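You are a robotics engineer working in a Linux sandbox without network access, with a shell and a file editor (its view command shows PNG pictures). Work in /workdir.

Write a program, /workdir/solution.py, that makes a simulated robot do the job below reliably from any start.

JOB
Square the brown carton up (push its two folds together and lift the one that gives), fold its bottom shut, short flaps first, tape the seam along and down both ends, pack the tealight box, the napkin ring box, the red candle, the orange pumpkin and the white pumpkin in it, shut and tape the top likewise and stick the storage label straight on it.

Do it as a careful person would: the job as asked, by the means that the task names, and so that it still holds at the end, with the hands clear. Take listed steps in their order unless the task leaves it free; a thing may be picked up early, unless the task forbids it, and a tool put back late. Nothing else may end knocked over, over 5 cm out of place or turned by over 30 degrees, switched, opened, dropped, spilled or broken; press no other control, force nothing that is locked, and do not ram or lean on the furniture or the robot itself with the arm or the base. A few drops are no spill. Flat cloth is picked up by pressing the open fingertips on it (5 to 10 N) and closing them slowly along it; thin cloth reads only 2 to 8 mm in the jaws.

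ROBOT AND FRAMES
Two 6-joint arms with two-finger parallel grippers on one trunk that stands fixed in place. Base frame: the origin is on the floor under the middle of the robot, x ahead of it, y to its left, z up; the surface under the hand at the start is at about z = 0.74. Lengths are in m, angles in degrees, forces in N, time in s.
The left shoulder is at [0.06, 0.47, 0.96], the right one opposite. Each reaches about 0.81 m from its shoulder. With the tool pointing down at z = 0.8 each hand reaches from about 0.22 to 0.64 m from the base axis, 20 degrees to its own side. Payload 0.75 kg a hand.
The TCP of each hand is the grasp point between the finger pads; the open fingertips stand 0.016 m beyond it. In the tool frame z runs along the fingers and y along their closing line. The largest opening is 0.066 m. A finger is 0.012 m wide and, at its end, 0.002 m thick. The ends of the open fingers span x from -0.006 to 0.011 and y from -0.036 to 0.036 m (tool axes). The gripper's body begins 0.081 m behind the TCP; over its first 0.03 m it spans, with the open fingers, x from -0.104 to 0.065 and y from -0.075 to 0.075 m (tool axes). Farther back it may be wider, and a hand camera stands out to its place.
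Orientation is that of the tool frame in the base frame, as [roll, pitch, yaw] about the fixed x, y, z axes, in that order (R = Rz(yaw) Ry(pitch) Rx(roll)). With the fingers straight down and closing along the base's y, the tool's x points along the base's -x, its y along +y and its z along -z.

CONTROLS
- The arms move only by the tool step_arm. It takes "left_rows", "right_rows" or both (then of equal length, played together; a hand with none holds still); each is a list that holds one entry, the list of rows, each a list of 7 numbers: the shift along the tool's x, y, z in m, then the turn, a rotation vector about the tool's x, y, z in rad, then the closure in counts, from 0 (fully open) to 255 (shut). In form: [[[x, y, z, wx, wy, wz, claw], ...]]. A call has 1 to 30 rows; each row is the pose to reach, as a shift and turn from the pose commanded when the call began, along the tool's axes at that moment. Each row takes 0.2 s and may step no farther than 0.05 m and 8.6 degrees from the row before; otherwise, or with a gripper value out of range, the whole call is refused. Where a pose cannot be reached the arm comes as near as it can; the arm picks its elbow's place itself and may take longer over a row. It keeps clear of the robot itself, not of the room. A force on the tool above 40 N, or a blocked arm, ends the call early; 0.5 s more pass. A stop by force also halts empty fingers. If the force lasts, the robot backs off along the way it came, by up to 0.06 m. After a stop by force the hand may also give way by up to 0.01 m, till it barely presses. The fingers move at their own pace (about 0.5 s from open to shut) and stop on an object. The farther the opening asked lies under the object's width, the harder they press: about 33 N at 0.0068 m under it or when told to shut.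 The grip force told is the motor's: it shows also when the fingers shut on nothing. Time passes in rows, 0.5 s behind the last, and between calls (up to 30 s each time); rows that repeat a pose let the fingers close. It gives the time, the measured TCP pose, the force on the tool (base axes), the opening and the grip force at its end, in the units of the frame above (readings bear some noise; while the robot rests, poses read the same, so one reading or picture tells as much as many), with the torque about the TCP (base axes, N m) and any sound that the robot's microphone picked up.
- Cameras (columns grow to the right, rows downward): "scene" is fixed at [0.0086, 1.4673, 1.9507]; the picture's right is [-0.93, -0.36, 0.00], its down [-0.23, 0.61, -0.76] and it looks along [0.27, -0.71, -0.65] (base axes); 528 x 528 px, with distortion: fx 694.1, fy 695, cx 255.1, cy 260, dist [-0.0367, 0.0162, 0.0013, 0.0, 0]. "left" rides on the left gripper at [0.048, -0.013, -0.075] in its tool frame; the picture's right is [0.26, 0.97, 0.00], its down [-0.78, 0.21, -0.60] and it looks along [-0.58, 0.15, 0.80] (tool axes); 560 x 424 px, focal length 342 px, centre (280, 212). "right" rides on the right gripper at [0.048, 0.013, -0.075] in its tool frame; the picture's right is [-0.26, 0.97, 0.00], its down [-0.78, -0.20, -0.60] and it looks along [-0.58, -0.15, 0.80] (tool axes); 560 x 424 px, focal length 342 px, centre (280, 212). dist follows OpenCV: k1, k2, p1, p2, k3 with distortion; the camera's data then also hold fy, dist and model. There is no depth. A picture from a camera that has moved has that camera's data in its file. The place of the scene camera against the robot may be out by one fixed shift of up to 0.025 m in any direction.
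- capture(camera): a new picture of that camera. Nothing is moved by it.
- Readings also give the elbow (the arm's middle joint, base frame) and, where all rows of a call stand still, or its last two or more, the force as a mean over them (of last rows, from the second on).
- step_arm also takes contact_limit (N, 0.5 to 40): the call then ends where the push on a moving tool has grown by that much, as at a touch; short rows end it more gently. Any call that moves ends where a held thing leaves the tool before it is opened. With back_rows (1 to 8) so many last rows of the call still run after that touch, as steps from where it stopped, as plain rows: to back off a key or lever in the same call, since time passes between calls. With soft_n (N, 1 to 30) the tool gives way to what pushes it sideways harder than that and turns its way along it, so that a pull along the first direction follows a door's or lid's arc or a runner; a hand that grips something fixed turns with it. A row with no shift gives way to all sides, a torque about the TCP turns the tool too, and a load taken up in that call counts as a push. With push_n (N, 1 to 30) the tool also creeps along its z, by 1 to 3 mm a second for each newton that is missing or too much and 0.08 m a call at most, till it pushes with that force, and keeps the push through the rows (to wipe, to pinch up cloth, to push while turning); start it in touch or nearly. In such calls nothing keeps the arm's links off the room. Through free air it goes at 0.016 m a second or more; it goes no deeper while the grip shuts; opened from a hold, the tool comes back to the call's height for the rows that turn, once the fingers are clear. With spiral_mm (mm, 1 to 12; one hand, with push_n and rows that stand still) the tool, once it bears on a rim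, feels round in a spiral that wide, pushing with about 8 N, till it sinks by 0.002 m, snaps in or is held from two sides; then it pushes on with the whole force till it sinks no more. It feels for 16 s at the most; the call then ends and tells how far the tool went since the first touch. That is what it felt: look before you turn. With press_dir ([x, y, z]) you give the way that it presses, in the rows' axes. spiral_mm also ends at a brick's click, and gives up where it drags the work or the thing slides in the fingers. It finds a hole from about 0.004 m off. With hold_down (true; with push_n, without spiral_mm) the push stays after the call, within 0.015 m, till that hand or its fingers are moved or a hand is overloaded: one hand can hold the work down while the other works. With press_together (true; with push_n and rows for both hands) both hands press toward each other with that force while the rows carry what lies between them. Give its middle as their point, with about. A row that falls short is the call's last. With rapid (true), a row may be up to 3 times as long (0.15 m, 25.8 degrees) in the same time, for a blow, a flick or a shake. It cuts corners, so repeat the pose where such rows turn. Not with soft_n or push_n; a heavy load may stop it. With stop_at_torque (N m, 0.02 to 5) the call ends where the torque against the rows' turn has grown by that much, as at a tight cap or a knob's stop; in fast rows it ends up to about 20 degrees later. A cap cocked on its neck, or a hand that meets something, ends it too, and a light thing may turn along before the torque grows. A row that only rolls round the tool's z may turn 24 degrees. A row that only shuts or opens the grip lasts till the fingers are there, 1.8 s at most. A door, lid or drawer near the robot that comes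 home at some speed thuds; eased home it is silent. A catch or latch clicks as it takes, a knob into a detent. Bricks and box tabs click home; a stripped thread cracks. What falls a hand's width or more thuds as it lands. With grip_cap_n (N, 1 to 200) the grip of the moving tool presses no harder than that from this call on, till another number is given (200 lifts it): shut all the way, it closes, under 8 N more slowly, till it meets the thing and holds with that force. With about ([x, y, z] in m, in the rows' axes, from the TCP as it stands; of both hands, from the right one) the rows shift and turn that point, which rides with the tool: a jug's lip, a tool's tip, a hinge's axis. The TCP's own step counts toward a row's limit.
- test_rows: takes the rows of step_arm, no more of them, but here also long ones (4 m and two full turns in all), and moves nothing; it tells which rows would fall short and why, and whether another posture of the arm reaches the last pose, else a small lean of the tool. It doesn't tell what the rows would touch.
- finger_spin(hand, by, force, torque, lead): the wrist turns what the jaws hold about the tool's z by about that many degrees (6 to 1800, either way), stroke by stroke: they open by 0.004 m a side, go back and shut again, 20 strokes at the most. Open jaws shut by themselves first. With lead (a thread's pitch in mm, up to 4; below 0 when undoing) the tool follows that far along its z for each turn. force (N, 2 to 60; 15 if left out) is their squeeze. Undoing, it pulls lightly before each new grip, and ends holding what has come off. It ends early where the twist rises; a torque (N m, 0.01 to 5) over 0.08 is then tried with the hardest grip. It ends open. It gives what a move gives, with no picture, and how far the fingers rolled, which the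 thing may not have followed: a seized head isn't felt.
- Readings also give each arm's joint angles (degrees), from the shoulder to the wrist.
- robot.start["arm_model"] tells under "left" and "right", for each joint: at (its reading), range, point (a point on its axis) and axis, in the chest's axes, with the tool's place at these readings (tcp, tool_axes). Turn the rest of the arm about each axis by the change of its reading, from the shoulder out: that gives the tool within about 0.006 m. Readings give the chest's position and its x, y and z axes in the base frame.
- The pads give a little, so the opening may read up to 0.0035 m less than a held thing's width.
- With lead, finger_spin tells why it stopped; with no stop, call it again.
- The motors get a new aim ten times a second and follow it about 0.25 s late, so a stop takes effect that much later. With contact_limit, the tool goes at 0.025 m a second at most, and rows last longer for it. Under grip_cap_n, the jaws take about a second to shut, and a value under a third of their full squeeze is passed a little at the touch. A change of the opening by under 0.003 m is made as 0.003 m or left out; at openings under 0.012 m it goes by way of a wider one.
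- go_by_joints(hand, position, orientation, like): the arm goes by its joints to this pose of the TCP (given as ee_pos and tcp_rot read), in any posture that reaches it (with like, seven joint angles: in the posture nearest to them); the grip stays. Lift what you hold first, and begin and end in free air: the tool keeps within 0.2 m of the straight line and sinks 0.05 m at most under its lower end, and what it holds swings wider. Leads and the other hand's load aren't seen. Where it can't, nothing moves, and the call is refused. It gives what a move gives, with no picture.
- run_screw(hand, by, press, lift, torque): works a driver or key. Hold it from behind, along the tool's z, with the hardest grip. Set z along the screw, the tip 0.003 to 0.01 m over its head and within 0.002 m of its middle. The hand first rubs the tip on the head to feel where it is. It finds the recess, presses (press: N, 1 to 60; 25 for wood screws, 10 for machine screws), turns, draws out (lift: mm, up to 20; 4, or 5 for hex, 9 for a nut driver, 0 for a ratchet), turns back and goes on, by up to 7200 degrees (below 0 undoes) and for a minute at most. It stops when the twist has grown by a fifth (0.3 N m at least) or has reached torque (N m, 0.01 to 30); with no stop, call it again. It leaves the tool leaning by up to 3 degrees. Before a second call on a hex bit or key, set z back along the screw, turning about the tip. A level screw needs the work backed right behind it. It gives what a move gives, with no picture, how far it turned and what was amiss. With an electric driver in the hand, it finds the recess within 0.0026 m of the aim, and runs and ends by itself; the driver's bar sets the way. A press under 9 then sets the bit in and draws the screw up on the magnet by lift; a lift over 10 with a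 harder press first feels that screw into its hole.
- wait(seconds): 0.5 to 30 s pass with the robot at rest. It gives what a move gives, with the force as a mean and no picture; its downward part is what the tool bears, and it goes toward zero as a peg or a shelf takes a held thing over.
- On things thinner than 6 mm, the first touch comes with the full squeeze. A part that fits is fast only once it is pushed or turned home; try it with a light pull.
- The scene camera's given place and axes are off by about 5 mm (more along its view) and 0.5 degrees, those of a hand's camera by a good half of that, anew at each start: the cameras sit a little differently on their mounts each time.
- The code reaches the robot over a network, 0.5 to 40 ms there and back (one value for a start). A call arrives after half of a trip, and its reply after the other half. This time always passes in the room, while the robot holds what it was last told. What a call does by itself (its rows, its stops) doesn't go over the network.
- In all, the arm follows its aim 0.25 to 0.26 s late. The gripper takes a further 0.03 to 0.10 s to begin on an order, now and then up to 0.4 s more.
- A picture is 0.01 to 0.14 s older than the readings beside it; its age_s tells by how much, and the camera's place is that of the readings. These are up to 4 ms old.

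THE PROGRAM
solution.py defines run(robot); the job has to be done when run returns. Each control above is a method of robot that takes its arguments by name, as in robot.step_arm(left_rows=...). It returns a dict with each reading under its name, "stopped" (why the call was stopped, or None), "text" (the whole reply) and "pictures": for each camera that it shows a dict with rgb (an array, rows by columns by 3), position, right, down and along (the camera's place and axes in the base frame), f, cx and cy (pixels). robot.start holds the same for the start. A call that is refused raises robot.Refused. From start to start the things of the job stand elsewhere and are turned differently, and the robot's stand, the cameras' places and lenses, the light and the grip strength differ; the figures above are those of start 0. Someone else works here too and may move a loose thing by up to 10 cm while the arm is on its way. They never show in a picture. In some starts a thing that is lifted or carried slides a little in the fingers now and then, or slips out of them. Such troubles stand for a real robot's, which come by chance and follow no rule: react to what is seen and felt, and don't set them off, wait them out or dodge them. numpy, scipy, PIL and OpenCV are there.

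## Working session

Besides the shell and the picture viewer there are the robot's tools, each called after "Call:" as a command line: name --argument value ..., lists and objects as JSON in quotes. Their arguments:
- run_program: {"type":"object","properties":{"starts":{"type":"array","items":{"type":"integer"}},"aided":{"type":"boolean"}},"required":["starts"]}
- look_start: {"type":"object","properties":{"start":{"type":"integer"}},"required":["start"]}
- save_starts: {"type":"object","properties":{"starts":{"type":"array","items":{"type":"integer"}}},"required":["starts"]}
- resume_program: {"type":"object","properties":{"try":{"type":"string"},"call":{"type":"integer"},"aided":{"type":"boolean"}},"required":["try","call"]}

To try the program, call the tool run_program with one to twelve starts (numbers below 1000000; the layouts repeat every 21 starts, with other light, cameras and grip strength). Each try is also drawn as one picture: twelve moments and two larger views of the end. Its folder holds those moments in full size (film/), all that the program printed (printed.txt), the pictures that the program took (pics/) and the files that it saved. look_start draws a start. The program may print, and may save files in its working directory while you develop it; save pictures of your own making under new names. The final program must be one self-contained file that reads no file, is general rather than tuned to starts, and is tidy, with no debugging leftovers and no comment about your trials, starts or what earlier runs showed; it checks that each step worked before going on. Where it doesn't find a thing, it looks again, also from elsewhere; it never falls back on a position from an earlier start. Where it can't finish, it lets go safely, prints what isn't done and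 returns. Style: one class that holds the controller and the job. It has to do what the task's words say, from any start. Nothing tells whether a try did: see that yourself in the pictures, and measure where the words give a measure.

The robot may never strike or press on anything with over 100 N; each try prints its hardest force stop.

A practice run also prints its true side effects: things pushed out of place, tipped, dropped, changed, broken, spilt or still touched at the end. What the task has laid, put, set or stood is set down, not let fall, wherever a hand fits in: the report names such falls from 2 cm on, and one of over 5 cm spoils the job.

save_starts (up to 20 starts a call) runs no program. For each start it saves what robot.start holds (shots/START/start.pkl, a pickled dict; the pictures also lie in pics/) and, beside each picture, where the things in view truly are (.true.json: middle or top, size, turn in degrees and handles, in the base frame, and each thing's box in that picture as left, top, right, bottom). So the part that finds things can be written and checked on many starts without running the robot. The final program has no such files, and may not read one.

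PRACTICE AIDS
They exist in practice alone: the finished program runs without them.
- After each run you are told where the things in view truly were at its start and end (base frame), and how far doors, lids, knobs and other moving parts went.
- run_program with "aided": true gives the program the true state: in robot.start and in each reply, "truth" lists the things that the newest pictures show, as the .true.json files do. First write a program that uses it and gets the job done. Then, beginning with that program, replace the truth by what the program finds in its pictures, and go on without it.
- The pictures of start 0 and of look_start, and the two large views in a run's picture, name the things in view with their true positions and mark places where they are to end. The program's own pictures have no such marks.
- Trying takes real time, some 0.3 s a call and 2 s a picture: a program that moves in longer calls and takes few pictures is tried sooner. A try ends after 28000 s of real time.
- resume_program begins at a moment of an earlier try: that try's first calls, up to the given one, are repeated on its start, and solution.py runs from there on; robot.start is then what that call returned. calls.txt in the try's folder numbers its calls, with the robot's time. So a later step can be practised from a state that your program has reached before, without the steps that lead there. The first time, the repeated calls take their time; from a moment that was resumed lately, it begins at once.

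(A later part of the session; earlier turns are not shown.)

```bash
cd /workdir && cat src/00_head.py src/10_ctrl.py
```

```text
"""Erect, tape, pack, close and label a carton with two arms."""
import itertools
import re
from types import SimpleNamespace

import cv2
import numpy as np
from scipy import ndimage
from scipy.spatial.transform import Rotation

HANDS = ("left", "right")
SIDE = {"left": -1.0, "right": 1.0}
OTHER = {"left": "right", "right": "left"}
TABLE = 0.74
X, Y, Z = np.eye(3)

# The arms: links, joint ranges and how their soft servos trail a command.
SHOULDER = {"left": np.array([0.06, 0.47, 0.96]), "right": np.array([0.06, -0.47, 0.96])}
UPPER_ARM = np.array([0.0595, 0.0, 0.3])
FOREARM = 0.3
WRIST_TO_TCP = 0.1997
TIP = 0.016
JOINT_RANGE = np.radians([[-175, 175], [-104, 70], [2, 178], [-175, 175], [-105, 126], [-175, 175]])
STIFFNESS = np.array([43.0, 265.0, 227.0, 78.0, 37.0, 10.4])
SAG_PER_NM = np.radians([0.0, 0.149, 0.156, 0.65, 0.3, 2.8])
FRICTION = np.radians([0.1, 0.116, 0.42, 0.12, 0.19, 0.2])
FRICTION_PER_NM = np.radians([0.0, 0.093, 0.0, 0.0, 0.0, 0.0])
SWEEP = np.array([1.0, 1.0, 1.0, 0.3, 0.3, 0.1])
MOST_LAG = 0.047
MOST_LIFT = 11.2
ROW_TIME = 0.2
OPEN, SHUT = 0, 255

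# The hand behind its fingers, as blocks in the tool frame: rail, two cameras and wrist.
HAND_BLOCKS = [((-0.02, -0.077, -0.095), (0.02, 0.077, -0.07)), ((0.02, -0.03, -0.1), (0.065, 0.03, -0.07)),
               ((-0.115, -0.03, -0.135), (-0.02, 0.03, -0.088)), ((-0.04, -0.04, -0.23), (0.04, 0.04, -0.095))]

# The carton: from its middle to the long and short walls and to their creases; its flaps and card.
HALF = (0.087, 0.122)
CREASE = (0.056, 0.052)
FLAP = 0.0855
CARD = 0.004
FLOOR = 0.008
TOP, END = CREASE[0] + CARD / 2, HALF[1] + CARD / 2

# The folds of the flat carton, from the middle of its lower long wall, and the spots of the hands that bear on them.
FOLD = {"left": 0.12, "right": -0.29}
FOLD_TIP = {"left": np.array([-0.005, 0.0, TIP]), "right": np.array([0.002, -0.012, TIP])}
FOLD_JAWS = {"left": 0.066, "right": 0.024}
FINGER_BACK = np.array([0.002, 0.018, TIP - 0.038])

# Where the carton best stands; for each kind of work, the hand that has to reach farthest, the places about the
# carton's foot to which it takes its wrist or load, how far from the shoulder these may be, and how much this matters.
WORK_PLACE = np.array([0.38, -0.02])
FAR_WRISTS = {"packing": ("left", [(0, 0.03, 0.3)], 0.572, 2.5), "folding": ("right", [(0.01, -0.35, 0.14)], 0.575, 1),
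              "taping": ("right", [(-0.2, 0.29, 0.3), (-0.05, -0.26, 0.2)], 0.545, 1)}

# A weak grip must hold the gun nearly level at the ends of the packed carton. The roll then hangs low beside the first
# end, where it has to clear the label, and the hand's rail beside the last, where it has to clear the trunk.
WEAK_GRIP, LOW_ROLL, LOW_RAIL = 26, (0, -0.29, 0.06), (-0.095, 0.33, 0.06)

# Shares of a model's edges that are found in the pictures when it fits well, and at the least.
GOOD_FIT, FAIR_FIT = 0.46, 0.41

# Joint angles (degrees) at which a hand rests, without and with the gun, and from which it looks over the table.
REST, GUN_REST = (10, -15, 105, 0, 90, 10), (42, -9, 106, 77, -30, -75)
SURVEY = [(20, 5, 95, 0, 95, 20), (0, 15, 100, 65, 75, 20), (25, 30, 50, 50, 70, 105), (45, 10, 65, 10, 85, 140),
          (45, 10, 90, -25, 115, -35), (30, 25, 60, -35, 100, -55), (50, 15, 80, -55, 55, -100),
          (35, -10, 120, -50, 75, -80), (35, -15, 105, 5, 105, -10)]

# The spots of its half of the table at which a hand looks for a lost thing.
SEARCH_SPOTS = (0.33, 0.12), (0.6, 0.1), (0.58, 0.4), (0.58, 0.65), (0.35, 0.65), (0.35, 0.4)

TRIES = 8


class Unfinished(Exception):
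    """A step of the job could not be done."""


def closure(width):
    """The gripper's counts for an opening."""
    return 255 * (1 - width / 0.066)


def unit(v):
    v = np.asarray(v, float)
    return v / np.linalg.norm(v, axis=-1, keepdims=True)


def turn(axis, degrees):
    """Rotation matrix about an axis."""
    return cv2.Rodrigues(np.asarray(axis, float) * np.radians(degrees))[0]


def pose(position=(0, 0, 0), rotation=None):
    out = np.eye(4)
    out[:3, 3] = position
    if rotation is not None:
        out[:3, :3] = rotation
    return out


def inverse(frame):
    return pose(-frame[:3, :3].T @ frame[:3, 3], frame[:3, :3].T)


def apply(frame, points):
    return np.asarray(points, float) @ frame[:3, :3].T + frame[:3, 3]


def rotvec(rotation):
    return Rotation.from_matrix(rotation).as_rotvec()


def blend(a, b, share):
    """The pose a share of the way from a to b."""
    swing = cv2.Rodrigues(rotvec(a[:3, :3].T @ b[:3, :3]) * share)[0]
    return pose(a[:3, 3] + share * (b[:3, 3] - a[:3, 3]), a[:3, :3] @ swing)


def gap(a, b):
    """Distance (m) and angle (degrees) between two poses."""
    return (np.linalg.norm(a[:3, 3] - b[:3, 3]),
            np.degrees(np.linalg.norm(rotvec(a[:3, :3].T @ b[:3, :3]))))


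def aim(along, jaws):
    """Tool rotation with the fingers along one direction and closing as nearly as can be along another."""
    z = unit(along)
    x = unit(np.cross(jaws, z))
    return np.column_stack([x, np.cross(z, x), z])


def at_tip(point, rotation, tip=TIP * Z):
    """Tool pose that puts the middle between the fingertips, or another spot of the tool, at a point."""
    return pose(np.asarray(point, float) - rotation @ tip, rotation)


def arm_chain(hand, q):
    """Points and axes of the six joints, and the tool's pose."""
    s, deg = SIDE[hand], np.degrees(q)
    r1 = turn(Z, s * deg[0])
    r2 = r1 @ turn(Y, deg[1])
    r3 = r2 @ turn(Y, deg[2])
    r4 = r3 @ turn(Z, s * deg[3])
    r5 = r4 @ turn(Y, deg[4])
    shoulder = SHOULDER[hand]
    elbow = shoulder + r2 @ UPPER_ARM
    wrist = elbow + FOREARM * r3[:, 2]
    points = np.array([shoulder, shoulder, elbow, wrist, wrist, wrist])
    axes = np.array([s * Z, r1[:, 1], r1[:, 1], s * r3[:, 2], r4[:, 1], s * r5[:, 2]])
    return points, axes, pose(wrist + WRIST_TO_TCP * r5[:, 2], r5 @ turn(Z, s * deg[5]))


def arm_postures(hand, tool):
    """The two sets of joint angles that give a tool pose, and how far inside its reach the wrist is."""
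    s = SIDE[hand]
    w = tool[:3, 3] - WRIST_TO_TCP * tool[:3, 2] - SHOULDER[hand]
    upper, crook = np.linalg.norm(UPPER_ARM), np.arctan2(UPPER_ARM[0], UPPER_ARM[2])
    bend = np.arccos(np.clip((w @ w - upper ** 2 - FOREARM ** 2) / (2 * upper * FOREARM), -1, 1))
    q1 = np.arctan2(w[1], w[0])
    q2 = (np.arctan2(np.hypot(w[0], w[1]), w[2]) - crook
          - np.arctan2(FOREARM * np.sin(bend), upper + FOREARM * np.cos(bend)))
    q3 = bend + crook
    rest = (turn(Z, np.degrees(q1)) @ turn(Y, np.degrees(q2 + q3))).T @ tool[:3, :3]
    postures = []
    for flip in (1, -1):
        q4 = np.arctan2(flip * rest[1, 2], flip * rest[0, 2])
        q5 = flip * np.arccos(np.clip(rest[2, 2], -1, 1))
        roll = (turn(Z, np.degrees(q4)) @ turn(Y, np.degrees(q5))).T @ rest
        postures.append(np.array([s * q1, q2, q3, s * q4, q5, s * np.arctan2(roll[1, 0], roll[0, 0])]))
    return postures, upper + FOREARM - np.linalg.norm(w)


def nearest_posture(hand, tool, near):
    postures, spare = arm_postures(hand, tool)
    return min(postures, key=lambda q: np.abs(q - near).sum()), spare


def in_range(q, margin=0.0):
    return bool((q > JOINT_RANGE[:, 0] + margin).all() and (q < JOINT_RANGE[:, 1] - margin).all())


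def stages(route, pace):
    """Postures in even steps along a route of postures, without its first."""
    steps = []
    for start, end in zip(route, route[1:]):
        change = np.abs(end - start)
        count = max(change.sum() / 0.33, change @ [0.6, 0.6, 0.4, 0.15, 0.2, 0.0] / 0.08) / pace
        steps += list(np.linspace(start, end, int(count) + 2)[1:])
    return steps


def levers(hand, q, point):
    """How a point of the tool moves with each joint."""
    points, axes, tool = arm_chain(hand, q)
    return np.cross(axes, apply(tool, point) - points)


def weight_torques(hand, q, load=None):
    """Torque of the links' weight, and of a load (mass, place in the tool frame), at each joint."""
    points, axes, tool = arm_chain(hand, q)
    masses = [(0.79, points[1] + 0.69 * (points[2] - points[1]), 2),
              (0.73, points[2] + 0.625 * (points[3] - points[2]), 3),
              (0.75, apply(tool, [-0.008, 0.0, -0.105]), 6)]
    if load is not None:
        masses.append((load[0], apply(tool, load[1]), 6))
    torques = np.zeros(6)
    for mass, place, joints in masses:
        lever = place - points[:joints]
        torques[:joints] += 9.81 * mass * (axes[:joints, 1] * lever[:, 0] - axes[:joints, 0] * lever[:, 1])
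    return torques


def camera_mount(hand):
    """Nominal pose of a hand's camera in its tool frame."""
    s = SIDE[hand]
    return pose([0.048, 0.0136 * s, -0.0748], aim([-0.5768, -0.1525 * s, 0.8025], [-0.7757, -0.2057 * s, -0.5966]))


def small_motion(shift, swing):
    return pose(shift, cv2.Rodrigues(np.asarray(swing, float))[0])


def robust_step(misses, x, width):
    """One step of a fit of values x, each expected within about one of zero, that discounts misses beyond a width."""
    miss = misses(x)
    slope = np.column_stack([(misses(x + 1e-3 * e) - miss) / 1e-3 for e in np.eye(len(x))])
    weight = 0.5 / (1 + (miss / width) ** 2) ** 2 / width ** 2
    return x - np.linalg.solve(slope.T @ (slope * weight[:, None]) + np.eye(len(x)), slope.T @ (weight * miss) + x)


def project(view, points):
    """Pixels at which points show in a view, and their depths."""
    local = apply(inverse(view.frame), points)
    depth = local[..., 2]
    flat = local[..., :2] / np.maximum(depth, 1e-3)[..., None]
    return flat * view.f + view.centre, depth


def sight(view, pixels):
    """Unit rays through pixels, in the camera's axes."""
    flat = (np.asarray(pixels, float) - view.centre) / view.f
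    return unit(np.concatenate([flat, np.ones_like(flat[..., :1])], axis=-1))


def block_points(low, high, step=0.008):
    """Points all over the faces of an upright block."""
    grid = np.stack(np.meshgrid(*[np.linspace(a, b, int(np.ceil((b - a) / step)) + 1) for a, b in zip(low, high)]), -1)
    grid = grid.reshape(-1, 3)
    return grid[(np.isclose(grid, low) | np.isclose(grid, high)).any(1)]


def block(frame, low, high):
    """A solid: the frame at its middle and its half sizes."""
    low, high = np.asarray(low, float), np.asarray(high, float)
    return frame @ pose((low + high) / 2), (high - low) / 2


def clearance(points, solids, enough=0.05):
    """Least distance from points to solids, up to what is enough; below zero where a point lies inside one.

    A solid with only two half sizes is an upright cylinder.
    """
    least = enough
    low, high = points.min(0), points.max(0)
    for frame, half in solids:
        if np.linalg.norm(np.clip(frame[:3, 3], low, high) - frame[:3, 3]) > np.linalg.norm(half) + max(least, 0):
            continue
        local = (points - frame[:3, 3]) @ frame[:3, :3]
        if len(half) == 2:
            local = np.column_stack([np.hypot(local[:, 0], local[:, 1]), local[:, 2]])
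        beyond = np.abs(local) - half
        beyond = beyond[(beyond < least).all(1)]
        if len(beyond):
            least = min(least, (np.linalg.norm(np.maximum(beyond, 0), axis=1) + np.minimum(beyond.max(1), 0)).min())
    return least


def finger_points(width):
    """Points on the two tapering fingers, in the tool frame."""
    back, across, outer, side = np.reshape(np.meshgrid(np.arange(0, 0.088, 0.007), (-1, 0, 1), (0, 1), (-1, 1)), (4, -1))
    wide, thick = np.interp(back, [0, 0.056], [0.006, 0.027]), np.interp(back, [0, 0.056], [0.003, 0.025])
    return np.column_stack([0.002 + across * wide, side * (width / 2 + outer * thick), TIP - back])


HAND_POINTS = np.vstack([block_points(low, high, 0.016) for low, high in HAND_BLOCKS])


def carton_at(frame, skew=0.0, upper=(0, 0, 0, 0), lower=(0, 0, 0, 0)):
    """A state of the carton: y runs along its seam, z toward its upper flaps, and sides count from +x round z."""
    return SimpleNamespace(frame=frame, skew=skew, upper=np.array(upper, float), lower=np.array(lower, float))


def altered(record, **changes):
    return SimpleNamespace(**{**vars(record), **changes})


def lying_carton(floor, opening):
    """The carton lying on a long wall, whose middle is floor, and opened by so many degrees."""
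    middle = CARD * Z + turn(X, 90 - opening) @ Z * (HALF[0] - CARD / 2)
    return carton_at(floor @ pose(middle, turn(Y, -90)), opening - 90)


def wall_frame(carton, side):
    """Frame in the middle of a wall, with x out of it."""
    inner = turn(Z, 90 * side + carton.skew * (1 - side % 2)) @ X * (HALF[side % 2] - CARD / 2)
    return carton.frame @ pose(inner, turn(Z, 90 * side + carton.skew * (side % 2))) @ pose(X * CARD / 2)


def flap_frame(carton, side, angle, end=1):
    """Frame on a flap's crease, with z along the flap and x out of its outer face."""
    return wall_frame(carton, side) @ pose(rotation=turn(X, 90 - 90 * end)) @ pose(CREASE[side % 2] * Z, turn(Y, -angle))


def carton_solids(carton):
    """The four walls, four upper and four lower flaps."""
    sizes = [np.array([CARD / 2, HALF[1 - side % 2] - CARD / 2, CREASE[side % 2]]) for side in range(4)]
    solids = [(wall_frame(carton, side), size) for side, size in enumerate(sizes)]
    for end, angles in ((1, carton.upper), (-1, carton.lower)):
        solids += [(flap_frame(carton, side, angle, end) @ pose(Z * FLAP / 2), np.array([CARD / 2, sizes[side][1] - 0.002, FLAP / 2]))
                   for side, angle in enumerate(angles)]
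    return solids


def hidden(eye, points, solids):
    """Which points are hidden from an eye by solids."""
    out = np.zeros(len(points), bool)
    for frame, half in solids:
        start, way = apply(inverse(frame), eye), (points - eye) @ frame[:3, :3] + 1e-12
        shares = np.sort([(half - 0.0003 - start) / way, (0.0003 - half - start) / way], axis=0)
        out |= np.maximum(shares[0].max(1), 0) < np.minimum(shares[1].min(1), 1)
    return out


def along_lines(vertices, lines, step):
    """Spots at even steps along lines between vertices: the line of each, and its share of the way."""
    counts = np.round(np.linalg.norm(vertices[lines[:, 0]] - vertices[lines[:, 1]], axis=1) / step).astype(int)
    return np.repeat(lines, counts, axis=0), np.concatenate([(np.arange(count) + 0.5) / count for count in counts])[:, None]


def corners(low, high):
    return np.array(list(itertools.product(*zip(low, high))))


def lathe(profile, middle=(0, 0)):
    """Points on a round body, given by radii and heights."""
    return np.array([(middle[0] + radius * np.cos(a), middle[1] + radius * np.sin(a), height)
                     for radius, height in profile for a in np.arange(24) * np.pi / 12])


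FOOTPRINT = block_points([-0.09, -0.125, 0.03], [0.09, 0.125, 0.03], 0.02)
BLOCK_EDGES = np.array([(k, k | bit) for k in range(8) for bit in (1, 2, 4) if not k & bit])

# Colours against the table's, in logs: red over green, blue over green, and green from darkest to lightest.
< truncated lines 357-433 >
        middle, half = block(frame, points.min(0), points.max(0))
        solids.append((middle, half if len(points) == 8 else half[1:]))
    if name == GUN:
        solids[1] = block(frame, [0.17, -0.03, -0.028], [0.225, 0.02, 0.025])
        solids.append((frame @ pose([0.236, -0.026, 0]), np.array([0.021, 0.028])))
    return solids


def surface(solids):
    """Points round solids."""
    return np.vstack([apply(frame, block_points(-half, half, 0.025) if len(half) == 3 else lathe([half, half * [1, -1]]))
                      for frame, half in solids])


class CartonPacker:
    """Drives the two arms through the job."""

    def __init__(self, robot):
        self.robot = robot
        self.dice = np.random.default_rng(0)
        self.things = {}
        self.berth = 0.0
        self.fixtures = [(pose(shoulder - 0.06 * Z), np.array([0.09, 0.11])) for shoulder in SHOULDER.values()]
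        self.heard = ""
        self.carton = None
        self.guesses = []
        self.packed = {}
        self.packer = "left"
        self.gun_place = None
        self.gun_out = False
        self.weak_grip = False
        self.taped = False
        self.passes = 0
        self.feeder = None
        self.label_aside = None
        self.bare = np.ones(len(TAPE_SPOTS), bool)
        self.troubles = 0
        self.table_edge = 0.2
        self.arms = {}
        for hand in HANDS:
            q = np.radians(np.delete(robot.start[f"{hand}_joint angles"], 2))
            self.arms[hand] = SimpleNamespace(
                read=q, goal=q, asked=q, sent=None, pinned=True, lean=np.zeros(6), trim=np.zeros(6), claw=OPEN, load=None,
                push=np.zeros(3), point=TIP * Z, holds=None, grip=None, wood=None,
                offsets=np.zeros(6), base=np.eye(4), mount=camera_mount(hand), width=0.066, force=np.zeros(3))
        self.note(robot.start)

    # ---------------------------------------------------------------- the controller

    def note(self, reply):
        """Take over the readings of a reply."""
        self.reply = reply
        self.heard += " ".join(line for line in reply["text"].splitlines() if line.startswith("heard"))
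        for hand, arm in self.arms.items():
            rotation = Rotation.from_euler("xyz", reply[f"{hand}_tcp_rot"], degrees=True).as_matrix()
            told = np.radians(np.delete(reply[f"{hand}_joint angles"], 2))
            fine = nearest_posture(hand, pose(reply[f"{hand}_ee_pos"], rotation), told)[0]
            arm.read = fine if np.abs(fine - told).max() < 0.004 else told
            arm.width = reply[f"{hand}_width"]
            arm.force = np.array(reply[f"{hand}_force"])
        return reply

    def tool_at(self, hand, q):
        """True pose of the tool at these joint readings."""
        arm = self.arms[hand]
        return arm.base @ arm_chain(hand, q + arm.offsets)[2]

    def tool(self, hand):
        return self.tool_at(hand, self.arms[hand].read)

    def goal(self, hand):
        return self.tool_at(hand, self.arms[hand].goal)

    def postures(self, hand, tool, margin=0.03):
        """Joint readings at which the tool truly has a pose."""
        arm = self.arms[hand]
        postures, spare = arm_postures(hand, inverse(arm.base) @ tool)
        return [q - arm.offsets for q in postures if spare > margin / 5 and in_range(q - arm.offsets, margin)]

    def posture(self, hand, tool, near, margin=0.01):
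        """Joint readings, close to given ones, at which the tool has a pose.

        The tool may lean a little aside: where the wrist is nearly straight, so that the forearm need not spin round,
        and where the shoulder cannot raise the arm.
        """
        arm = self.arms[hand]
        wanted, last = inverse(arm.base) @ tool, near + arm.offsets
        q, spare = nearest_posture(hand, wanted, last)
        free = np.ones(6)
        play = np.arcsin(min(1, np.interp(abs(q[4]), [0.2, 0.42], [0.15, 0]) / (abs(q[4]) + 1e-6)))
        if play:
            q, free[3] = q + np.clip((last - q)[3], -play, play) * np.array([0, 0, 0, 1, 0, -1]), 0
        if q[1] < last[1] and self.stalls(hand, near):
            q[1], free[1] = last[1], 0
        for _ in range(0 if free.all() else 5):
            _, axes, now = arm_chain(hand, q)
            miss = np.r_[apply(wanted, arm.point) - apply(now, arm.point), 0.01 * rotvec(wanted[:3, :3] @ now[:3, :3].T)]
            q += np.linalg.lstsq(np.hstack([levers(hand, q, arm.point), 0.01 * axes]).T * free, miss, rcond=None)[0]
        if spare < margin / 5 or not in_range(q - arm.offsets, margin):
            raise Unfinished(f"the {hand} hand cannot reach {np.round(tool[:3, 3], 3)}")
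        return q - arm.offsets

    def stalls(self, hand, q):
        """Whether an arm and its load are stretched too far out for the shoulder to raise them."""
        return self.arms[hand].load is not None and weight_torques(hand, q, self.arms[hand].load)[1] > MOST_LIFT

    def command(self, hand, q):
        """The pose to ask for so that the soft joints, with their sag and friction, arrive at q."""
        arm = self.arms[hand]
        arm.lean = np.clip(arm.lean + (q - arm.goal) / np.radians(0.08), -1, 1)
        arm.goal = q
        torques = weight_torques(hand, q, arm.load)
        lead = (FRICTION + FRICTION_PER_NM * np.abs(torques)) * arm.lean - SAG_PER_NM * torques
        strain = levers(hand, q, arm.point) @ arm.push / STIFFNESS
        lead += strain / max(1, np.linalg.norm(strain @ levers(hand, q, TIP * Z)) / MOST_LAG)
        arm.asked = q + lead + arm.trim
        return arm_chain(hand, arm.asked)[2]

    def jump(self, hand, q):
        """Go to a posture by an absolute command, which also pins down what the robot was last told.

        Close to the robot's body that is refused: the arm then stays where it is, and its command is only estimated.
        """
        arm = self.arms[hand]
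        arm.sent, arm.pinned = self.command(hand, q), True
        try:
            self.note(self.robot.go_by_joints(
                hand=hand, position=arm.sent[:3, 3].tolist(), like=np.degrees(np.insert(q, 2, 0)).tolist(),
                orientation=Rotation.from_matrix(arm.sent[:3, :3]).as_euler("xyz", degrees=True).tolist()))
        except self.robot.Refused:
            arm.goal = arm.read
            arm.sent, arm.pinned = self.command(hand, arm.read), False

    def play(self, tracks, pushes=None, jolts=2, **options):
        """Run joint tracks (hand -> postures, one a row) together.

        pushes gives the forces that hands are to exert by the last row, and from then on.
        jolts is how often the move is taken up again after a stop by force at a hand that pushes on purpose.
        """
        count = max(len(track) for track in tracks.values())
        ramps = {hand: np.linspace(arm.push, (pushes or {}).get(hand, arm.push), count + 1)[1:] for hand, arm in self.arms.items()}
        steps = {hand: np.pad(tracks.get(hand, [arm.goal]), ((0, count), (0, 0)), "edge")[:count] for hand, arm in self.arms.items()}
        for first in range(0, count, 30):
            rows = {f"{hand}_rows": [self.rows(hand, steps[hand][first:first + 30], ramps[hand][first:])] for hand in tracks}
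            reply = self.note(self.robot.step_arm(**rows, rapid=True, **options))
            short = re.findall(r"(left|right) hand out of reach", reply["text"])
            self.berth += 0.01 * ("meet the robot's body" in reply["text"])
            if reply["stopped"] or any(np.abs(self.arms[hand].read - self.arms[hand].goal).max() > 0.6 for hand in short):
                self.relax()
                jolt = re.search(r"row (\d+) \((left|right) hand\): the force", reply["stopped"] or "")
                if not (jolts and jolt and ramps[jolt[2]].any()):
                    raise Unfinished(f"a move fell short: {reply['stopped'] or 'out of reach'}")
                row = first + int(jolt[1]) - 1
                self.play({hand: np.linspace(arm.goal, steps[hand][row], 5) for hand, arm in self.arms.items()},
                          {hand: ramps[hand][row] * (0.8 if hand == jolt[2] else 1) for hand in HANDS}, jolts - 1)
                return self.play({hand: steps[hand][row:] for hand in tracks}, pushes, jolts - 1, **options)
            for hand in short:
                self.jump(hand, self.arms[hand].goal)

    def rows(self, hand, track, pushes):
        """The rows that lead a hand along a track while it exerts these forces."""
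        arm, rows = self.arms[hand], []
        origin = inverse(arm.sent)
        for q, arm.push in zip(track, pushes):
            arm.sent = self.command(hand, q)
            step = origin @ arm.sent
            rows.append([*step[:3, 3].tolist(), *rotvec(step[:3, :3]).tolist(), arm.claw])
        return rows

    def relax(self):
        """Let both hands stay where they are, without pushing."""
        for hand, arm in self.arms.items():
            arm.goal, arm.lean, arm.push = arm.read, np.zeros(6), np.zeros(3)
            self.jump(hand, arm.read)

    def track(self, starts, paths, speed, spin, margin=0.01):
        """Joint tracks that lead the tools from postures along straight lines through poses, in step with each other."""
        last = {hand: self.tool_at(hand, q) for hand, q in starts.items()}
        tracks = {hand: [q] for hand, q in starts.items()}
        for k in range(max(len(path) for path in paths.values())):
            ends = {hand: path[min(k, len(path) - 1)] for hand, path in paths.items()}
            time = max(np.max(np.divide(gap(last[hand], end), (speed, spin))) for hand, end in ends.items())
            done, shares = 0, list(np.linspace(1, 0, int(time / ROW_TIME - 1e-6) + 1, endpoint=False))
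            while shares:
                row = {hand: self.posture(hand, blend(last[hand], end, shares[-1]), tracks[hand][-1], margin)
                       for hand, end in ends.items()}
                if all(np.abs(q - tracks[hand][-1]).max() < 0.28 for hand, q in row.items()):
                    done = shares.pop()
                    for hand, q in row.items():
                        tracks[hand].append(q)
                elif shares[-1] - done > 1e-4:
                    shares.append((shares[-1] + done) / 2)
                else:
                    raise Unfinished("a wrist cannot follow its way")
            last = ends
        return {hand: track[1:] for hand, track in tracks.items()}

    def move(self, speed=0.15, spin=50, exact=False, pushes=None, **paths):
        """Move hands through true tool poses, as in move(left=pose, right=[pose, pose])."""
        paths = {hand: [path] if isinstance(path, np.ndarray) else list(path) for hand, path in paths.items()}
        self.play(self.track({hand: self.arms[hand].goal for hand in paths}, paths, speed, spin), pushes)
        if exact:
            self.settle(*paths)

    def swing(self, **routes):
        """Move hands through free air by turning their joints evenly from posture to posture."""
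        tracks = {}
        for hand, route in routes.items():
            arm = self.arms[hand]
            arm.trim, arm.push = np.zeros(6), np.zeros(3)
            tracks[hand] = stages([arm.goal, *route], 0.5 if arm.holds else 1.0)
        self.play(tracks)

    def settle(self, *hands, tolerance=0.0015):
        """In free air, trim the command till the tools are where they are meant to be."""
        for _ in range(3):
            off = [hand for hand in hands
                   if gap(self.tool(hand), self.goal(hand))[0] > tolerance and not self.stalls(hand, self.arms[hand].goal)]
            if not off:
                return
            for hand in off:
                arm = self.arms[hand]
                error = arm.goal - arm.read
                arm.trim = arm.trim + np.clip(error, -0.03, 0.03) * np.where(error * arm.lean > 0, 0.9, 0.3)
                arm.lean = np.clip(arm.lean + error / np.radians(0.15), -1, 1)
            self.play({hand: [self.arms[hand].goal] for hand in off})

    def claw(self, rows=3, cap=None, **closures):
        """Set grippers, as in claw(left=SHUT)."""
        for hand, closure in closures.items():
            self.arms[hand].claw = float(closure)
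        options = {} if cap is None else {"grip_cap_n": cap}
        self.play({hand: [self.arms[hand].goal] * rows for hand in closures}, **options)

    def press(self, rows=3, **forces):
        """Change the forces that hands exert where they are, as in press(left=-5 * Z)."""
        self.play({hand: [self.arms[hand].goal] * rows for hand in forces}, forces)

    def feel(self, way, most, *hands):
        """Move hands along a way in small steps, till each is held back by what it touches."""
        def strain(hand):
            return np.array([(self.goal(hand) - self.tool(hand))[:3, 3] @ way, -self.arms[hand].force @ way])

        limits = {hand: strain(hand) + (0.01, 15) for hand in hands}
        for _ in range(int(most / 0.002)):
            before = {hand: strain(hand) for hand in hands}
            self.move(**{hand: self.shifted(hand, 0.002 * way) for hand in hands})
            hands = [hand for hand in hands if (strain(hand) < limits[hand]).all()]
            limits.update({hand: strain(hand) + (0.0055, 12) for hand in hands if strain(hand)[0] < before[hand][0] + 0.0008})
            if not hands:
                return
        raise Unfinished(f"the {hands[0]} hand touches nothing")

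    def felt(self, hand):
        """Force on a hand's working point, from how far its joints are pushed off their command."""
        arm = self.arms[hand]
        torques = weight_torques(hand, arm.read, arm.load)
        doubt = FRICTION + FRICTION_PER_NM * np.abs(torques)
        off = (arm.read - arm.asked - SAG_PER_NM * torques) / doubt
        give = levers(hand, arm.read, arm.point) / (STIFFNESS * doubt)[:, None]
        return np.linalg.solve(give.T @ give + np.eye(3) / 15 ** 2, give.T @ off)

    def arm_solids(self, hand, q=None):
        """Blocks round an arm, its hand and what it holds."""
        arm = self.arms[hand]
        joints, _, tool = arm_chain(hand, (arm.read if q is None else q) + arm.offsets)
        links = [block(pose(a, aim(b - a, np.cross(Z, joints[3] - joints[0]))), [-0.035, -0.035, -0.03], [0.035, 0.035, 0.32])
                 for a, b in (joints[1:3], joints[2:4])]
        fingers = [block(tool, [0.002 - wide, -arm.width / 2 - wide, TIP - far], [0.002 + wide, arm.width / 2 + wide, TIP - near])
                   for near, far, wide in ((0, 0.02, 0.01), (0.02, 0.04, 0.018), (0.04, 0.086, 0.026))]
        return links + fingers + [block(tool, *ends) for ends in HAND_BLOCKS] + (
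            thing_solids(arm.holds, tool @ arm.grip) if arm.holds else [])

    def shifted(self, hand, shift):
        return pose(shift) @ self.goal(hand)

    def pause(self, seconds):
        self.note(self.robot.wait(seconds=seconds))

    def tip(self, hand):
        """Where a hand's working point is."""
        return apply(self.tool(hand), self.arms[hand].point)
```

```bash
cd /workdir && cat src/15_plan.py src/90_job.py
```

```text
    # ---------------------------------------------------------------- planning moves

    def room(self, *without):
        """Solids of the furniture, the loose things and the carton (filled, unless a hand is in it), but for those named."""
        solids = [] if "table" in without else [block(np.eye(4), [0, -1, 0], [1.2, 1, TABLE])]
        solids += [block(np.eye(4), [-0.3, -0.6, 0], [0.17 + self.berth, 0.6, 0.835 + self.berth]), *self.fixtures]
        for name, frame in self.things.items():
            if name not in without:
                solids += thing_solids(name, frame)
        if "carton" in without or not self.carton:
            return solids
        if not (self.lies() or self.inside(self.goal("left")) or self.inside(self.goal("right"))):
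            solids.append((self.carton.frame, np.array([*HALF, CREASE[1]]) - 0.005))
        return solids + carton_solids(self.carton) + self.contents()

    def contents(self):
        """Solids of the items in the carton."""
        return [solid for name, frame in self.packed.items() for solid in thing_solids(name, self.carton.frame @ frame)]

    def margin(self, hand, q, solids, width=0.066):
        """How far an arm, its hand and what it holds keep from solids in a posture."""
        arm = self.arms[hand]
        joints, tool = arm_chain(hand, q + arm.offsets)[0], self.tool_at(hand, q)
        points = [apply(tool, HAND_POINTS), apply(tool, finger_points(width))]
        if arm.holds:
            points.append(surface(thing_solids(arm.holds, tool @ arm.grip)))
        upper_arm = pose((joints[1] + joints[2]) / 2, aim(joints[2] - joints[1], X + Y)), np.array([0.05, 0.15])
        return min(clearance(np.vstack(points), [*solids, upper_arm]), clearance(np.linspace(joints[2], joints[3], 12), solids, 0.095) - 0.045)

    def route(self, hand, target):
        """Postures by way of which an arm gets to a target posture clear of everything, and without holding the gun flat.

        Ways are grown at random from both ends till two of them can be joined.
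        """
        armed = self.arms[hand].holds == GUN
        ends = np.array([self.arms[hand].goal, target])
        behind = block(pose([0.69, 0.1, TABLE], turn(Y, 38)), [0, -0.45, 0.12], [0.2, 0.45, 0.45])
        groups = [self.room(), self.arm_solids(OTHER[hand]), [behind]]
        margins = np.array([[self.margin(hand, q, solids) for q in ends] for solids in groups])
        steepest = max(0.4, *[abs(self.tool_at(hand, q)[2, 2]) for q in ends]) + 0.03 if armed else 1

        def is_clear(q):
            gain = 0.04 * 0.99 ** tried * np.linalg.norm((ends - q) * SWEEP, axis=1)
            return abs(self.tool_at(hand, q)[2, 2]) <= steepest and all(
                self.margin(hand, q, solids) > min(0.03, *(near + gain)) - 0.004 for solids, near in zip(groups, margins))

        def is_open(start, end):
            return all(map(is_clear, self.dice.permutation(stages([start, end], 0.4))))

        def step_from(q):
            if self.dice.uniform() < 0.3:
                up, back = self.dice.uniform(0, 0.16), self.dice.uniform(0, 0.07) * self.dice.integers(2)
                return nearest_posture(hand, pose(up * Z) @ arm_chain(hand, q)[2] @ pose(-back * Z), q)[0]
            high = ends[self.dice.integers(2, size=6), range(6)]
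            high[:3] = high[0] * self.dice.uniform(0.3, 1), *np.radians([-25, 115 if armed else 80])
            if armed:
                high[3:5] = np.copysign((1.5, 0.38), high[3:5])
            return q + min(1, self.dice.uniform(0, min(1.5, 0.2 + tried / 20))) * (self.dice.normal(high, min(0.4, tried / 300)) - q)

        ways = [[ends[0]]], [[ends[1]]]
        for tried in range(1200):
            own, others = ways[tried % 2], ways[1 - tried % 2]
            way = own[int(len(own) * self.dice.uniform() ** 2)]
            if tried:
                way = [*way, step_from(way[-1])]
                if not (in_range(way[-1], 0.01) and way[-1][2] > 0.25 and is_open(*way[-2:])):
                    continue
                own.append(way)
            for other in sorted(others, key=lambda other: np.linalg.norm((other[-1] - way[-1]) * SWEEP))[:3]:
                if is_open(way[-1], other[-1]):
                    route = other + way[::-1] if tried % 2 else way + other[::-1]
                    if tried > 100: self.say("route", hand, tried, len(route), margins.ravel())
                    return self.straighten(hand, route, is_open)[1:]
        raise Unfinished(f"the {hand} arm finds no free way")

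    def straighten(self, hand, route, is_open):
        """Cut a route's corners; what the hand holds is to go a short way, low and over the table."""
        arm = self.arms[hand]

        def effort(way):
            places = np.array([apply(self.tool_at(hand, q), arm.point / 2) for q in (way[0], *stages(way, 1))])
            risks = 1 + 4 * (places[1:, 2] - TABLE) + 40 * np.maximum(self.table_edge + 0.12 - places[1:, 0], 0)
            return np.linalg.norm(np.diff(places, axis=0), axis=1) @ risks + 0.03 * np.abs(np.diff(way, axis=0)).sum()

        for _ in range(6 if arm.holds else 1):
            for k in range(len(route) - 2, 0, -1):
                if is_open(route[k - 1], route[k + 1]):
                    del route[k]
                    continue
                for _ in range(25 if arm.holds else 0):
                    toward = route[k - 1] + self.dice.uniform(size=6) * (route[k + 1] - route[k - 1]) - route[k]
                    way = [route[k - 1], self.dice.normal(route[k] + self.dice.uniform(size=6) ** 3 * toward, 0.08), route[k + 1]]
                    if in_range(way[1], 0.01) and effort(way) < effort(route[k - 1:k + 2]) and is_open(*way[:2]) and is_open(*way[1:]):
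                        route[k] = way[1]
        return route

    def travel(self, hand, q):
        """Bring an arm to a posture, setting out anew if its wrist sticks on the way."""
        for last in (False, False, True):
            try:
                self.swing(**{hand: self.route(hand, q)})
                break
            except Unfinished as trouble:
                if last or "out of reach" not in str(trouble):
                    raise
        if not self.arms[hand].pinned:
            self.jump(hand, q)

    def follow(self, hand, q, path):
        """Postures along a path of poses, beginning with q at the first; None if the arm cannot follow."""
        try:
            return self.track({hand: q}, {hand: path}, 0.15, 50, 0.03)[hand]
        except Unfinished:
            return None

    def best(self, hand, path_of, options, solids, width=0.066, enough=0.015, onward=False):
        """The option whose path a hand can follow with most room, the earlier ones being preferred.

        Gives the option, the posture to begin in and the room; None if there is no path to follow.
        With onward, the hand is to go straight to the path from where it is.
        """
        best, top = None, -np.inf
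        for rank, option in enumerate(options):
            liking = -0.005 * rank / len(options)
            if top > enough + liking - 1e-4:
                break
            path = path_of(*option)
            if not all(self.postures(hand, tool) for tool in path):
                continue
            for q in (self.follow(hand, self.arms[hand].goal, path[:1]) or [])[-1:] if onward else self.postures(hand, path[0]):
                chain = self.follow(hand, q, path)
                if chain:
                    room = min(self.margin(hand, step, solids, width) for step in chain)
                    straight = max(0, 0.3 - min(abs(step[4]) for step in chain))
                    merit = min(room, enough) + liking - straight / 40 - 1e-6 * np.abs(q - self.arms[hand].goal).sum()
                    if merit > top:
                        best, top = SimpleNamespace(option=option, path=path, posture=q, room=room), merit
        return best

    def can(self, *choices):
        """Whether there is room for the best of some choices."""
        found = self.best(*choices)
        return found is not None and found.room > -0.004

    def plan(self, hand, path_of, options=((),), solids=(), width=0.066, onward=False):
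        """Like best, where the job cannot go on without a path."""
        found = self.best(hand, path_of, options, solids, width, onward=onward)
        if found is None or found.room < -0.012:
            raise Unfinished(f"the {hand} hand has no {'room' if found else 'reach'} for its {path_of.__name__}")
        self.say("plan", hand, path_of.__name__, [o for o in found.option if np.ndim(o) < 2], round(found.room * 1e3), *(np.degrees([self.arms[hand].goal, found.posture]).round().astype(int) if getattr(self, "verbose", 0) else ()))
        return found

    def begin(self, hand, path_of, options=((),), solids=(), width=0.066):
        """Plan a path and bring the hand to its beginning."""
        found = self.plan(hand, path_of, options, solids, width)
        self.travel(hand, found.posture)
        return found

    def rest(self, *hands):
        for hand in hands:
            self.travel(hand, np.radians(GUN_REST if self.arms[hand].holds == GUN else REST))

    def aim_camera(self, hand, target, bearing=0, slope=55, distance=0.35):
        """Bring a hand's camera to face a target, from a bearing beside the way to its shoulder."""
        arm = self.arms[hand]
        home = unit((SHOULDER[hand] - target) * [1, 1, 0])
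        solids = self.room() + self.arm_solids(OTHER[hand])
        choices = []
        for aside, lower, farther, roll in itertools.product((0, -20, 20, -40, 40), (0, -12, 12), (0, 0.06), range(0, 360, 45)):
            way = turn(Z, bearing + aside) @ turn(np.cross(home, Z), slope - lower) @ home
            tool = pose(target + (distance + farther) * way, aim(-way, home) @ turn(Z, roll)) @ inverse(arm.mount)
            choices += [(np.abs(q - arm.goal).sum() + abs(aside) / 8 + abs(lower) / 6 + 30 * farther, q)
                        for q in self.postures(hand, tool, 0.1)]
        for _, q in sorted(choices, key=lambda choice: choice[0]):
            if self.margin(hand, q, solids) > 0.035:
                return self.travel(hand, q)
        raise Unfinished(f"the {hand} camera cannot be brought to face {np.round(target, 2)}")

    def view_of(self, hand, target, *where):
        """A picture of a target, past fingers that are open unless they hold something."""
        self.aim_camera(hand, target, *where)
        if self.arms[hand].claw != OPEN and not self.arms[hand].holds:
            self.claw(**{hand: OPEN})
        self.pause(0.5)
        return self.look(hand)

    # ---------------------------------------------------------------- the job

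    def take_stock(self, views=None):
        """Calibrate the arms and find everything on the table."""
        views = views or self.survey()
        self.balance_colours(views)
        self.table_edge = self.find_table_edge(views)
        carton, quality = self.fit_carton(views, lying_carton(self.spot_flat_carton(views), 2), 0.004, 1, 0, 0)
        self.report_carton(carton, quality, [])
        self.carton, self.things = carton, {}
        for name in [name for name in (GUN, LABEL, *ITEMS) if not self.recognise(name, views)]:
            self.locate("left" if name in ITEMS else "right", name)
        self.fixtures.append(block(self.things[LABEL], [-0.034, -0.061, -0.075], [0.086, 0.061, 0]))

    def seal(self):
        """Tape the seam, put the gun back and check the tape."""
        if self.troubles:
            self.see_seam()
        if self.gun_out and not self.arms["right"].holds:
            self.tidy_gun()
        if not self.taped:
            self.tape_seam()
        if self.gun_out:
            self.return_gun()
        self.check_tape()

    def back_off(self, hand):
        """Draw a hand away from whatever it is close to."""
        arm = self.arms[hand]
        solids = self.room() + self.arm_solids(OTHER[hand])
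        for _ in range(3):
            if self.margin(hand, arm.goal, solids, arm.width) > 0.02:
                return
            ways = [-self.goal(hand)[:3, 2], *[unit(way) for way in itertools.product((0, -1, 1), (0, -1, 1), (1, 0)) if any(way)]]
            chains = [self.follow(hand, arm.goal, [self.shifted(hand, far * way) for far in np.linspace(0.008, 0.048, 6)]) for way in ways]
            self.play({hand: max(filter(None, chains), default=[arm.goal],
                                 key=lambda chain: sum(self.margin(hand, q, solids, arm.width) for q in chain))})

    def recover(self):
        """After a trouble: stop pushing, note what has left the hands, and bring them to rest."""
        self.relax()
        self.pause(3)
        for hand, arm in self.arms.items():
            if arm.holds and arm.width < HELD_WIDTH.get(arm.holds, ITEM_WIDTH)[0]:
                self.release(hand)
            elif not arm.holds and arm.claw == SHUT:
                self.claw(3, 200, **{hand: closure(0.03)})
        for hand in HANDS:
            self.back_off(hand)
        self.rest("left")
        self.draw_in_gun()
        self.rest("right")

    def attempt(self, step, *details):
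        """Do a step, beginning it anew after a trouble; tell whether it got done."""
        self.berth = 0.0
        for self.troubles in range(TRIES):
            try:
                if self.troubles:
                    self.recover()
                step(*details)
                return True
            except (Unfinished, self.robot.Refused) as trouble:
                self.complain(trouble)
        return False

    def complain(self, trouble):
        print(f"Trouble: {trouble}.")

    def let_go(self):
        """Set down what the hands still hold, and bring them to rest."""
        self.recover()
        if self.arms["right"].holds == GUN:
            self.return_gun()
        for hand, arm in self.arms.items():
            if arm.holds:
                self.set_down(hand)
        self.rest(*HANDS)

    def work(self):
        def shut(end):
            return [(f"fold the {end}'s short flaps", self.fold_short_flaps), (f"fold the {end}'s long flaps", self.fold_long_flaps),
                    (f"tape the {end} and put the gun back", self.seal)]

        steps = [("find the things", self.take_stock), ("clear the way", self.clear_way), ("square the carton up", self.square_up),
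                 ("stand it bottom up", self.stand_up), *shut("bottom"), ("lay it down", self.lay_down), ("set it upright", self.set_upright),
                 *[(f"pack the {name}", self.pack, name) for name in ITEMS], *shut("top"), ("lay the label on", self.lay_label),
                 ("press the label on", self.smooth_label), ("bring the hands clear", self.rest, *HANDS)]
        while steps and self.attempt(*steps[0][1:]):
            steps.pop(0)
        if steps:
            self.attempt(self.let_go)
            print("Not done: " + "; ".join(step[0] for step in steps) + ".")
        else:
            print("The carton is packed, taped and labelled.")


def run(robot):
    CartonPacker(robot).work()
```

```bash
cd /workdir && sed -n 243,247p src/00_head.py; sed -n 1,80p src/10_ctrl.py; cat src/35_things.py
```

```text
    """Unit rays through pixels, in the camera's axes."""
    flat = (np.asarray(pixels, float) - view.centre) / view.f
    return unit(np.concatenate([flat, np.ones_like(flat[..., :1])], axis=-1))


def block_points(low, high, step=0.008):
    """Points all over the faces of an upright block."""
    grid = np.stack(np.meshgrid(*[np.linspace(a, b, int(np.ceil((b - a) / step)) + 1) for a, b in zip(low, high)]), -1)
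    grid = grid.reshape(-1, 3)
    return grid[(np.isclose(grid, low) | np.isclose(grid, high)).any(1)]


def block(frame, low, high):
    """A solid: the frame at its middle and its half sizes."""
    low, high = np.asarray(low, float), np.asarray(high, float)
    return frame @ pose((low + high) / 2), (high - low) / 2


def clearance(points, solids, enough=0.05):
    """Least distance from points to solids, up to what is enough; below zero where a point lies inside one.

    A solid with only two half sizes is an upright cylinder.
    """
    least = enough
    low, high = points.min(0), points.max(0)
    for frame, half in solids:
        if np.linalg.norm(np.clip(frame[:3, 3], low, high) - frame[:3, 3]) > np.linalg.norm(half) + max(least, 0):
            continue
        local = (points - frame[:3, 3]) @ frame[:3, :3]
        if len(half) == 2:
            local = np.column_stack([np.hypot(local[:, 0], local[:, 1]), local[:, 2]])
        beyond = np.abs(local) - half
        beyond = beyond[(beyond < least).all(1)]
        if len(beyond):
            least = min(least, (np.linalg.norm(np.maximum(beyond, 0), axis=1) + np.minimum(beyond.max(1), 0)).min())
    return least


def finger_points(width):
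    """Points on the two tapering fingers, in the tool frame."""
    back, across, outer, side = np.reshape(np.meshgrid(np.arange(0, 0.088, 0.007), (-1, 0, 1), (0, 1), (-1, 1)), (4, -1))
    wide, thick = np.interp(back, [0, 0.056], [0.006, 0.027]), np.interp(back, [0, 0.056], [0.003, 0.025])
    return np.column_stack([0.002 + across * wide, side * (width / 2 + outer * thick), TIP - back])


HAND_POINTS = np.vstack([block_points(low, high, 0.016) for low, high in HAND_BLOCKS])


def carton_at(frame, skew=0.0, upper=(0, 0, 0, 0), lower=(0, 0, 0, 0)):
    """A state of the carton: y runs along its seam, z toward its upper flaps, and sides count from +x round z."""
    return SimpleNamespace(frame=frame, skew=skew, upper=np.array(upper, float), lower=np.array(lower, float))


def altered(record, **changes):
    return SimpleNamespace(**{**vars(record), **changes})


def lying_carton(floor, opening):
    """The carton lying on a long wall, whose middle is floor, and opened by so many degrees."""
    middle = CARD * Z + turn(X, 90 - opening) @ Z * (HALF[0] - CARD / 2)
    return carton_at(floor @ pose(middle, turn(Y, -90)), opening - 90)


def wall_frame(carton, side):
    """Frame in the middle of a wall, with x out of it."""
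    inner = turn(Z, 90 * side + carton.skew * (1 - side % 2)) @ X * (HALF[side % 2] - CARD / 2)
    return carton.frame @ pose(inner, turn(Z, 90 * side + carton.skew * (side % 2))) @ pose(X * CARD / 2)


def flap_frame(carton, side, angle, end=1):
    """Frame on a flap's crease, with z along the flap and x out of its outer face."""
    return wall_frame(carton, side) @ pose(rotation=turn(X, 90 - 90 * end)) @ pose(CREASE[side % 2] * Z, turn(Y, -angle))


def carton_solids(carton):
    """The four walls, four upper and four lower flaps."""
    sizes = [np.array([CARD / 2, HALF[1 - side % 2] - CARD / 2, CREASE[side % 2]]) for side in range(4)]
    solids = [(wall_frame(carton, side), size) for side, size in enumerate(sizes)]
    for end, angles in ((1, carton.upper), (-1, carton.lower)):
        solids += [(flap_frame(carton, side, angle, end) @ pose(Z * FLAP / 2), np.array([CARD / 2, sizes[side][1] - 0.002, FLAP / 2]))
                   for side, angle in enumerate(angles)]
    return solids


def hidden(eye, points, solids):

    # ---------------------------------------------------------------- taking things

    def resting(self, name, frame):
        """Where a thing comes to rest under a frame: on the table, or on the carton's floor."""
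        frame = pose([*frame[:2, 3], TABLE + REST_HEIGHT[name]], aim(Z, np.copysign(1, frame[2, 2]) * frame[:3, 1]))
        return pose(FLOOR * self.inside(frame) * Z) @ frame

    def recognise(self, name, views, near=None, within=0.13):
        """Note where a thing lies, if the views show it clearly."""
        fits = []
        for lie in GUN_LIES if name == GUN and self.gun_out else [pose(REST_HEIGHT[name] * Z)]:
            frame, match = self.spot(name, views, lie, near, within)
            frame = pose(FLOOR * self.inside(frame) * Z) @ frame
            if lie[2, 2] < 1:
                frame = self.fit_thing(name, views, frame, (0.011, 0.011, 0.001, 0.06, 0.06, 0.12), lie)[0]
            frame, quality = self.fit_thing(name, views, frame, lie=lie)
            self.report_thing(name, frame, match, quality)
            doubtful = self.inside(frame) or (self.gun_out and self.troubles < 3)
            if match > LEAST_MATCH.get(name, 0.4) and quality > (0.35 if doubtful else 0.25):
                fits.append((match ** 2 * quality, frame))
            if match > 1.45 and quality > 0.6:
                break
        if fits:
            self.things[name] = max(fits, key=lambda fit: fit[0])[1]
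        return bool(fits)

    def locate(self, hand, name):
        """Look for a thing where it was last seen, then from other sides, then all over the table."""
        views, within = [], 0.4 if name == GUN and self.gun_out else 0.13
        for where in ((0, 62, 0.3), (35, 55, 0.38), (-35, 55, 0.38)) if name in self.things else ():
            last = self.things[name]
            views.append(self.view_of(hand, apply(last, 0.085 * X * (name == GUN)), *where))
            if self.recognise(name, views, last, within) and (len(views) > 1 or gap(self.things[name], last)[0] < 0.04):
                return
        for side in (hand, OTHER[hand]):
            self.rest(OTHER[side])
            views += [self.view_of(side, np.array([x, -SIDE[side] * y, TABLE]), 0, 62, 0.4) for x, y in SEARCH_SPOTS]
            self.rest(side)
            if self.recognise(name, views):
                return
        raise Unfinished(f"the {name} is not to be seen")

    def come_to(self, hand, name, approach):
        """Find a thing and approach it, again if it has moved meanwhile; gives the plan that approach() made."""
        quality = 0
        for _ in range(4):
            if quality < GOOD_FIT:
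                self.locate(hand, name)
            plan = approach()
            self.settle(hand)
            view, last = self.look(hand), self.things[name]
            frame, quality = self.fit_thing(name, [view], last)
            ray = (frame - view.frame)[:3, 3]
            frame[:3, 3] += ray * (last - frame)[2, 3] / ray[2]
            self.report_thing(name, frame, 0, quality)
            if quality > 0.18 and gap(frame, last)[0] < 0.008:
                return plan
            self.things[name] = frame
        raise Unfinished(f"the {name} does not stay where it is seen")

    def grasp(self, hand, name, force, widest=None):
        """Shut a hand on a thing."""
        arm, widths = self.arms[hand], HELD_WIDTH.get(name, ITEM_WIDTH)
        self.claw(6, force, **{hand: SHUT})
        self.say("grasp", name, arm.width, self.reply[f"{hand}_finger_force"])
        if not widths[0] < arm.width < (widest or widths[1]):
            self.claw(**{hand: OPEN})
            raise Unfinished(f"the fingers miss the {name}")
        arm.holds, arm.grip = name, inverse(self.tool(hand)) @ self.things.pop(name)

    def release(self, hand, width=0.066):
        """Open a hand, and note where what it held now lies."""
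        arm = self.arms[hand]
        self.things[arm.holds] = self.resting(arm.holds, self.tool(hand) @ arm.grip)
        arm.holds, arm.load, arm.point = None, None, TIP * Z
        self.claw(3, 200, **{hand: closure(width)})

    def set_down(self, hand):
        """Lay what a hand holds on a free part of the table."""
        arm = self.arms[hand]

        def lower(x, y, yaw):
            place = pose([x, -SIDE[hand] * y, TABLE + 0.023], turn(Z, yaw) @ turn(Y, 55 * (arm.holds == LABEL)))
            return [pose(height * Z) @ place @ inverse(arm.grip) for height in (0.1, 0.03 * (arm.holds == LABEL))]

        spots = itertools.product((0.45, 0.37, 0.53), (0.35, 0.45, 0.25, 0.15), range(0, 360, 45))
        path = self.begin(hand, lower, list(spots), self.room("table")).path
        self.move(0.06, **{hand: path[1]})
        self.release(hand)
        self.move(**{hand: path[0]})
```

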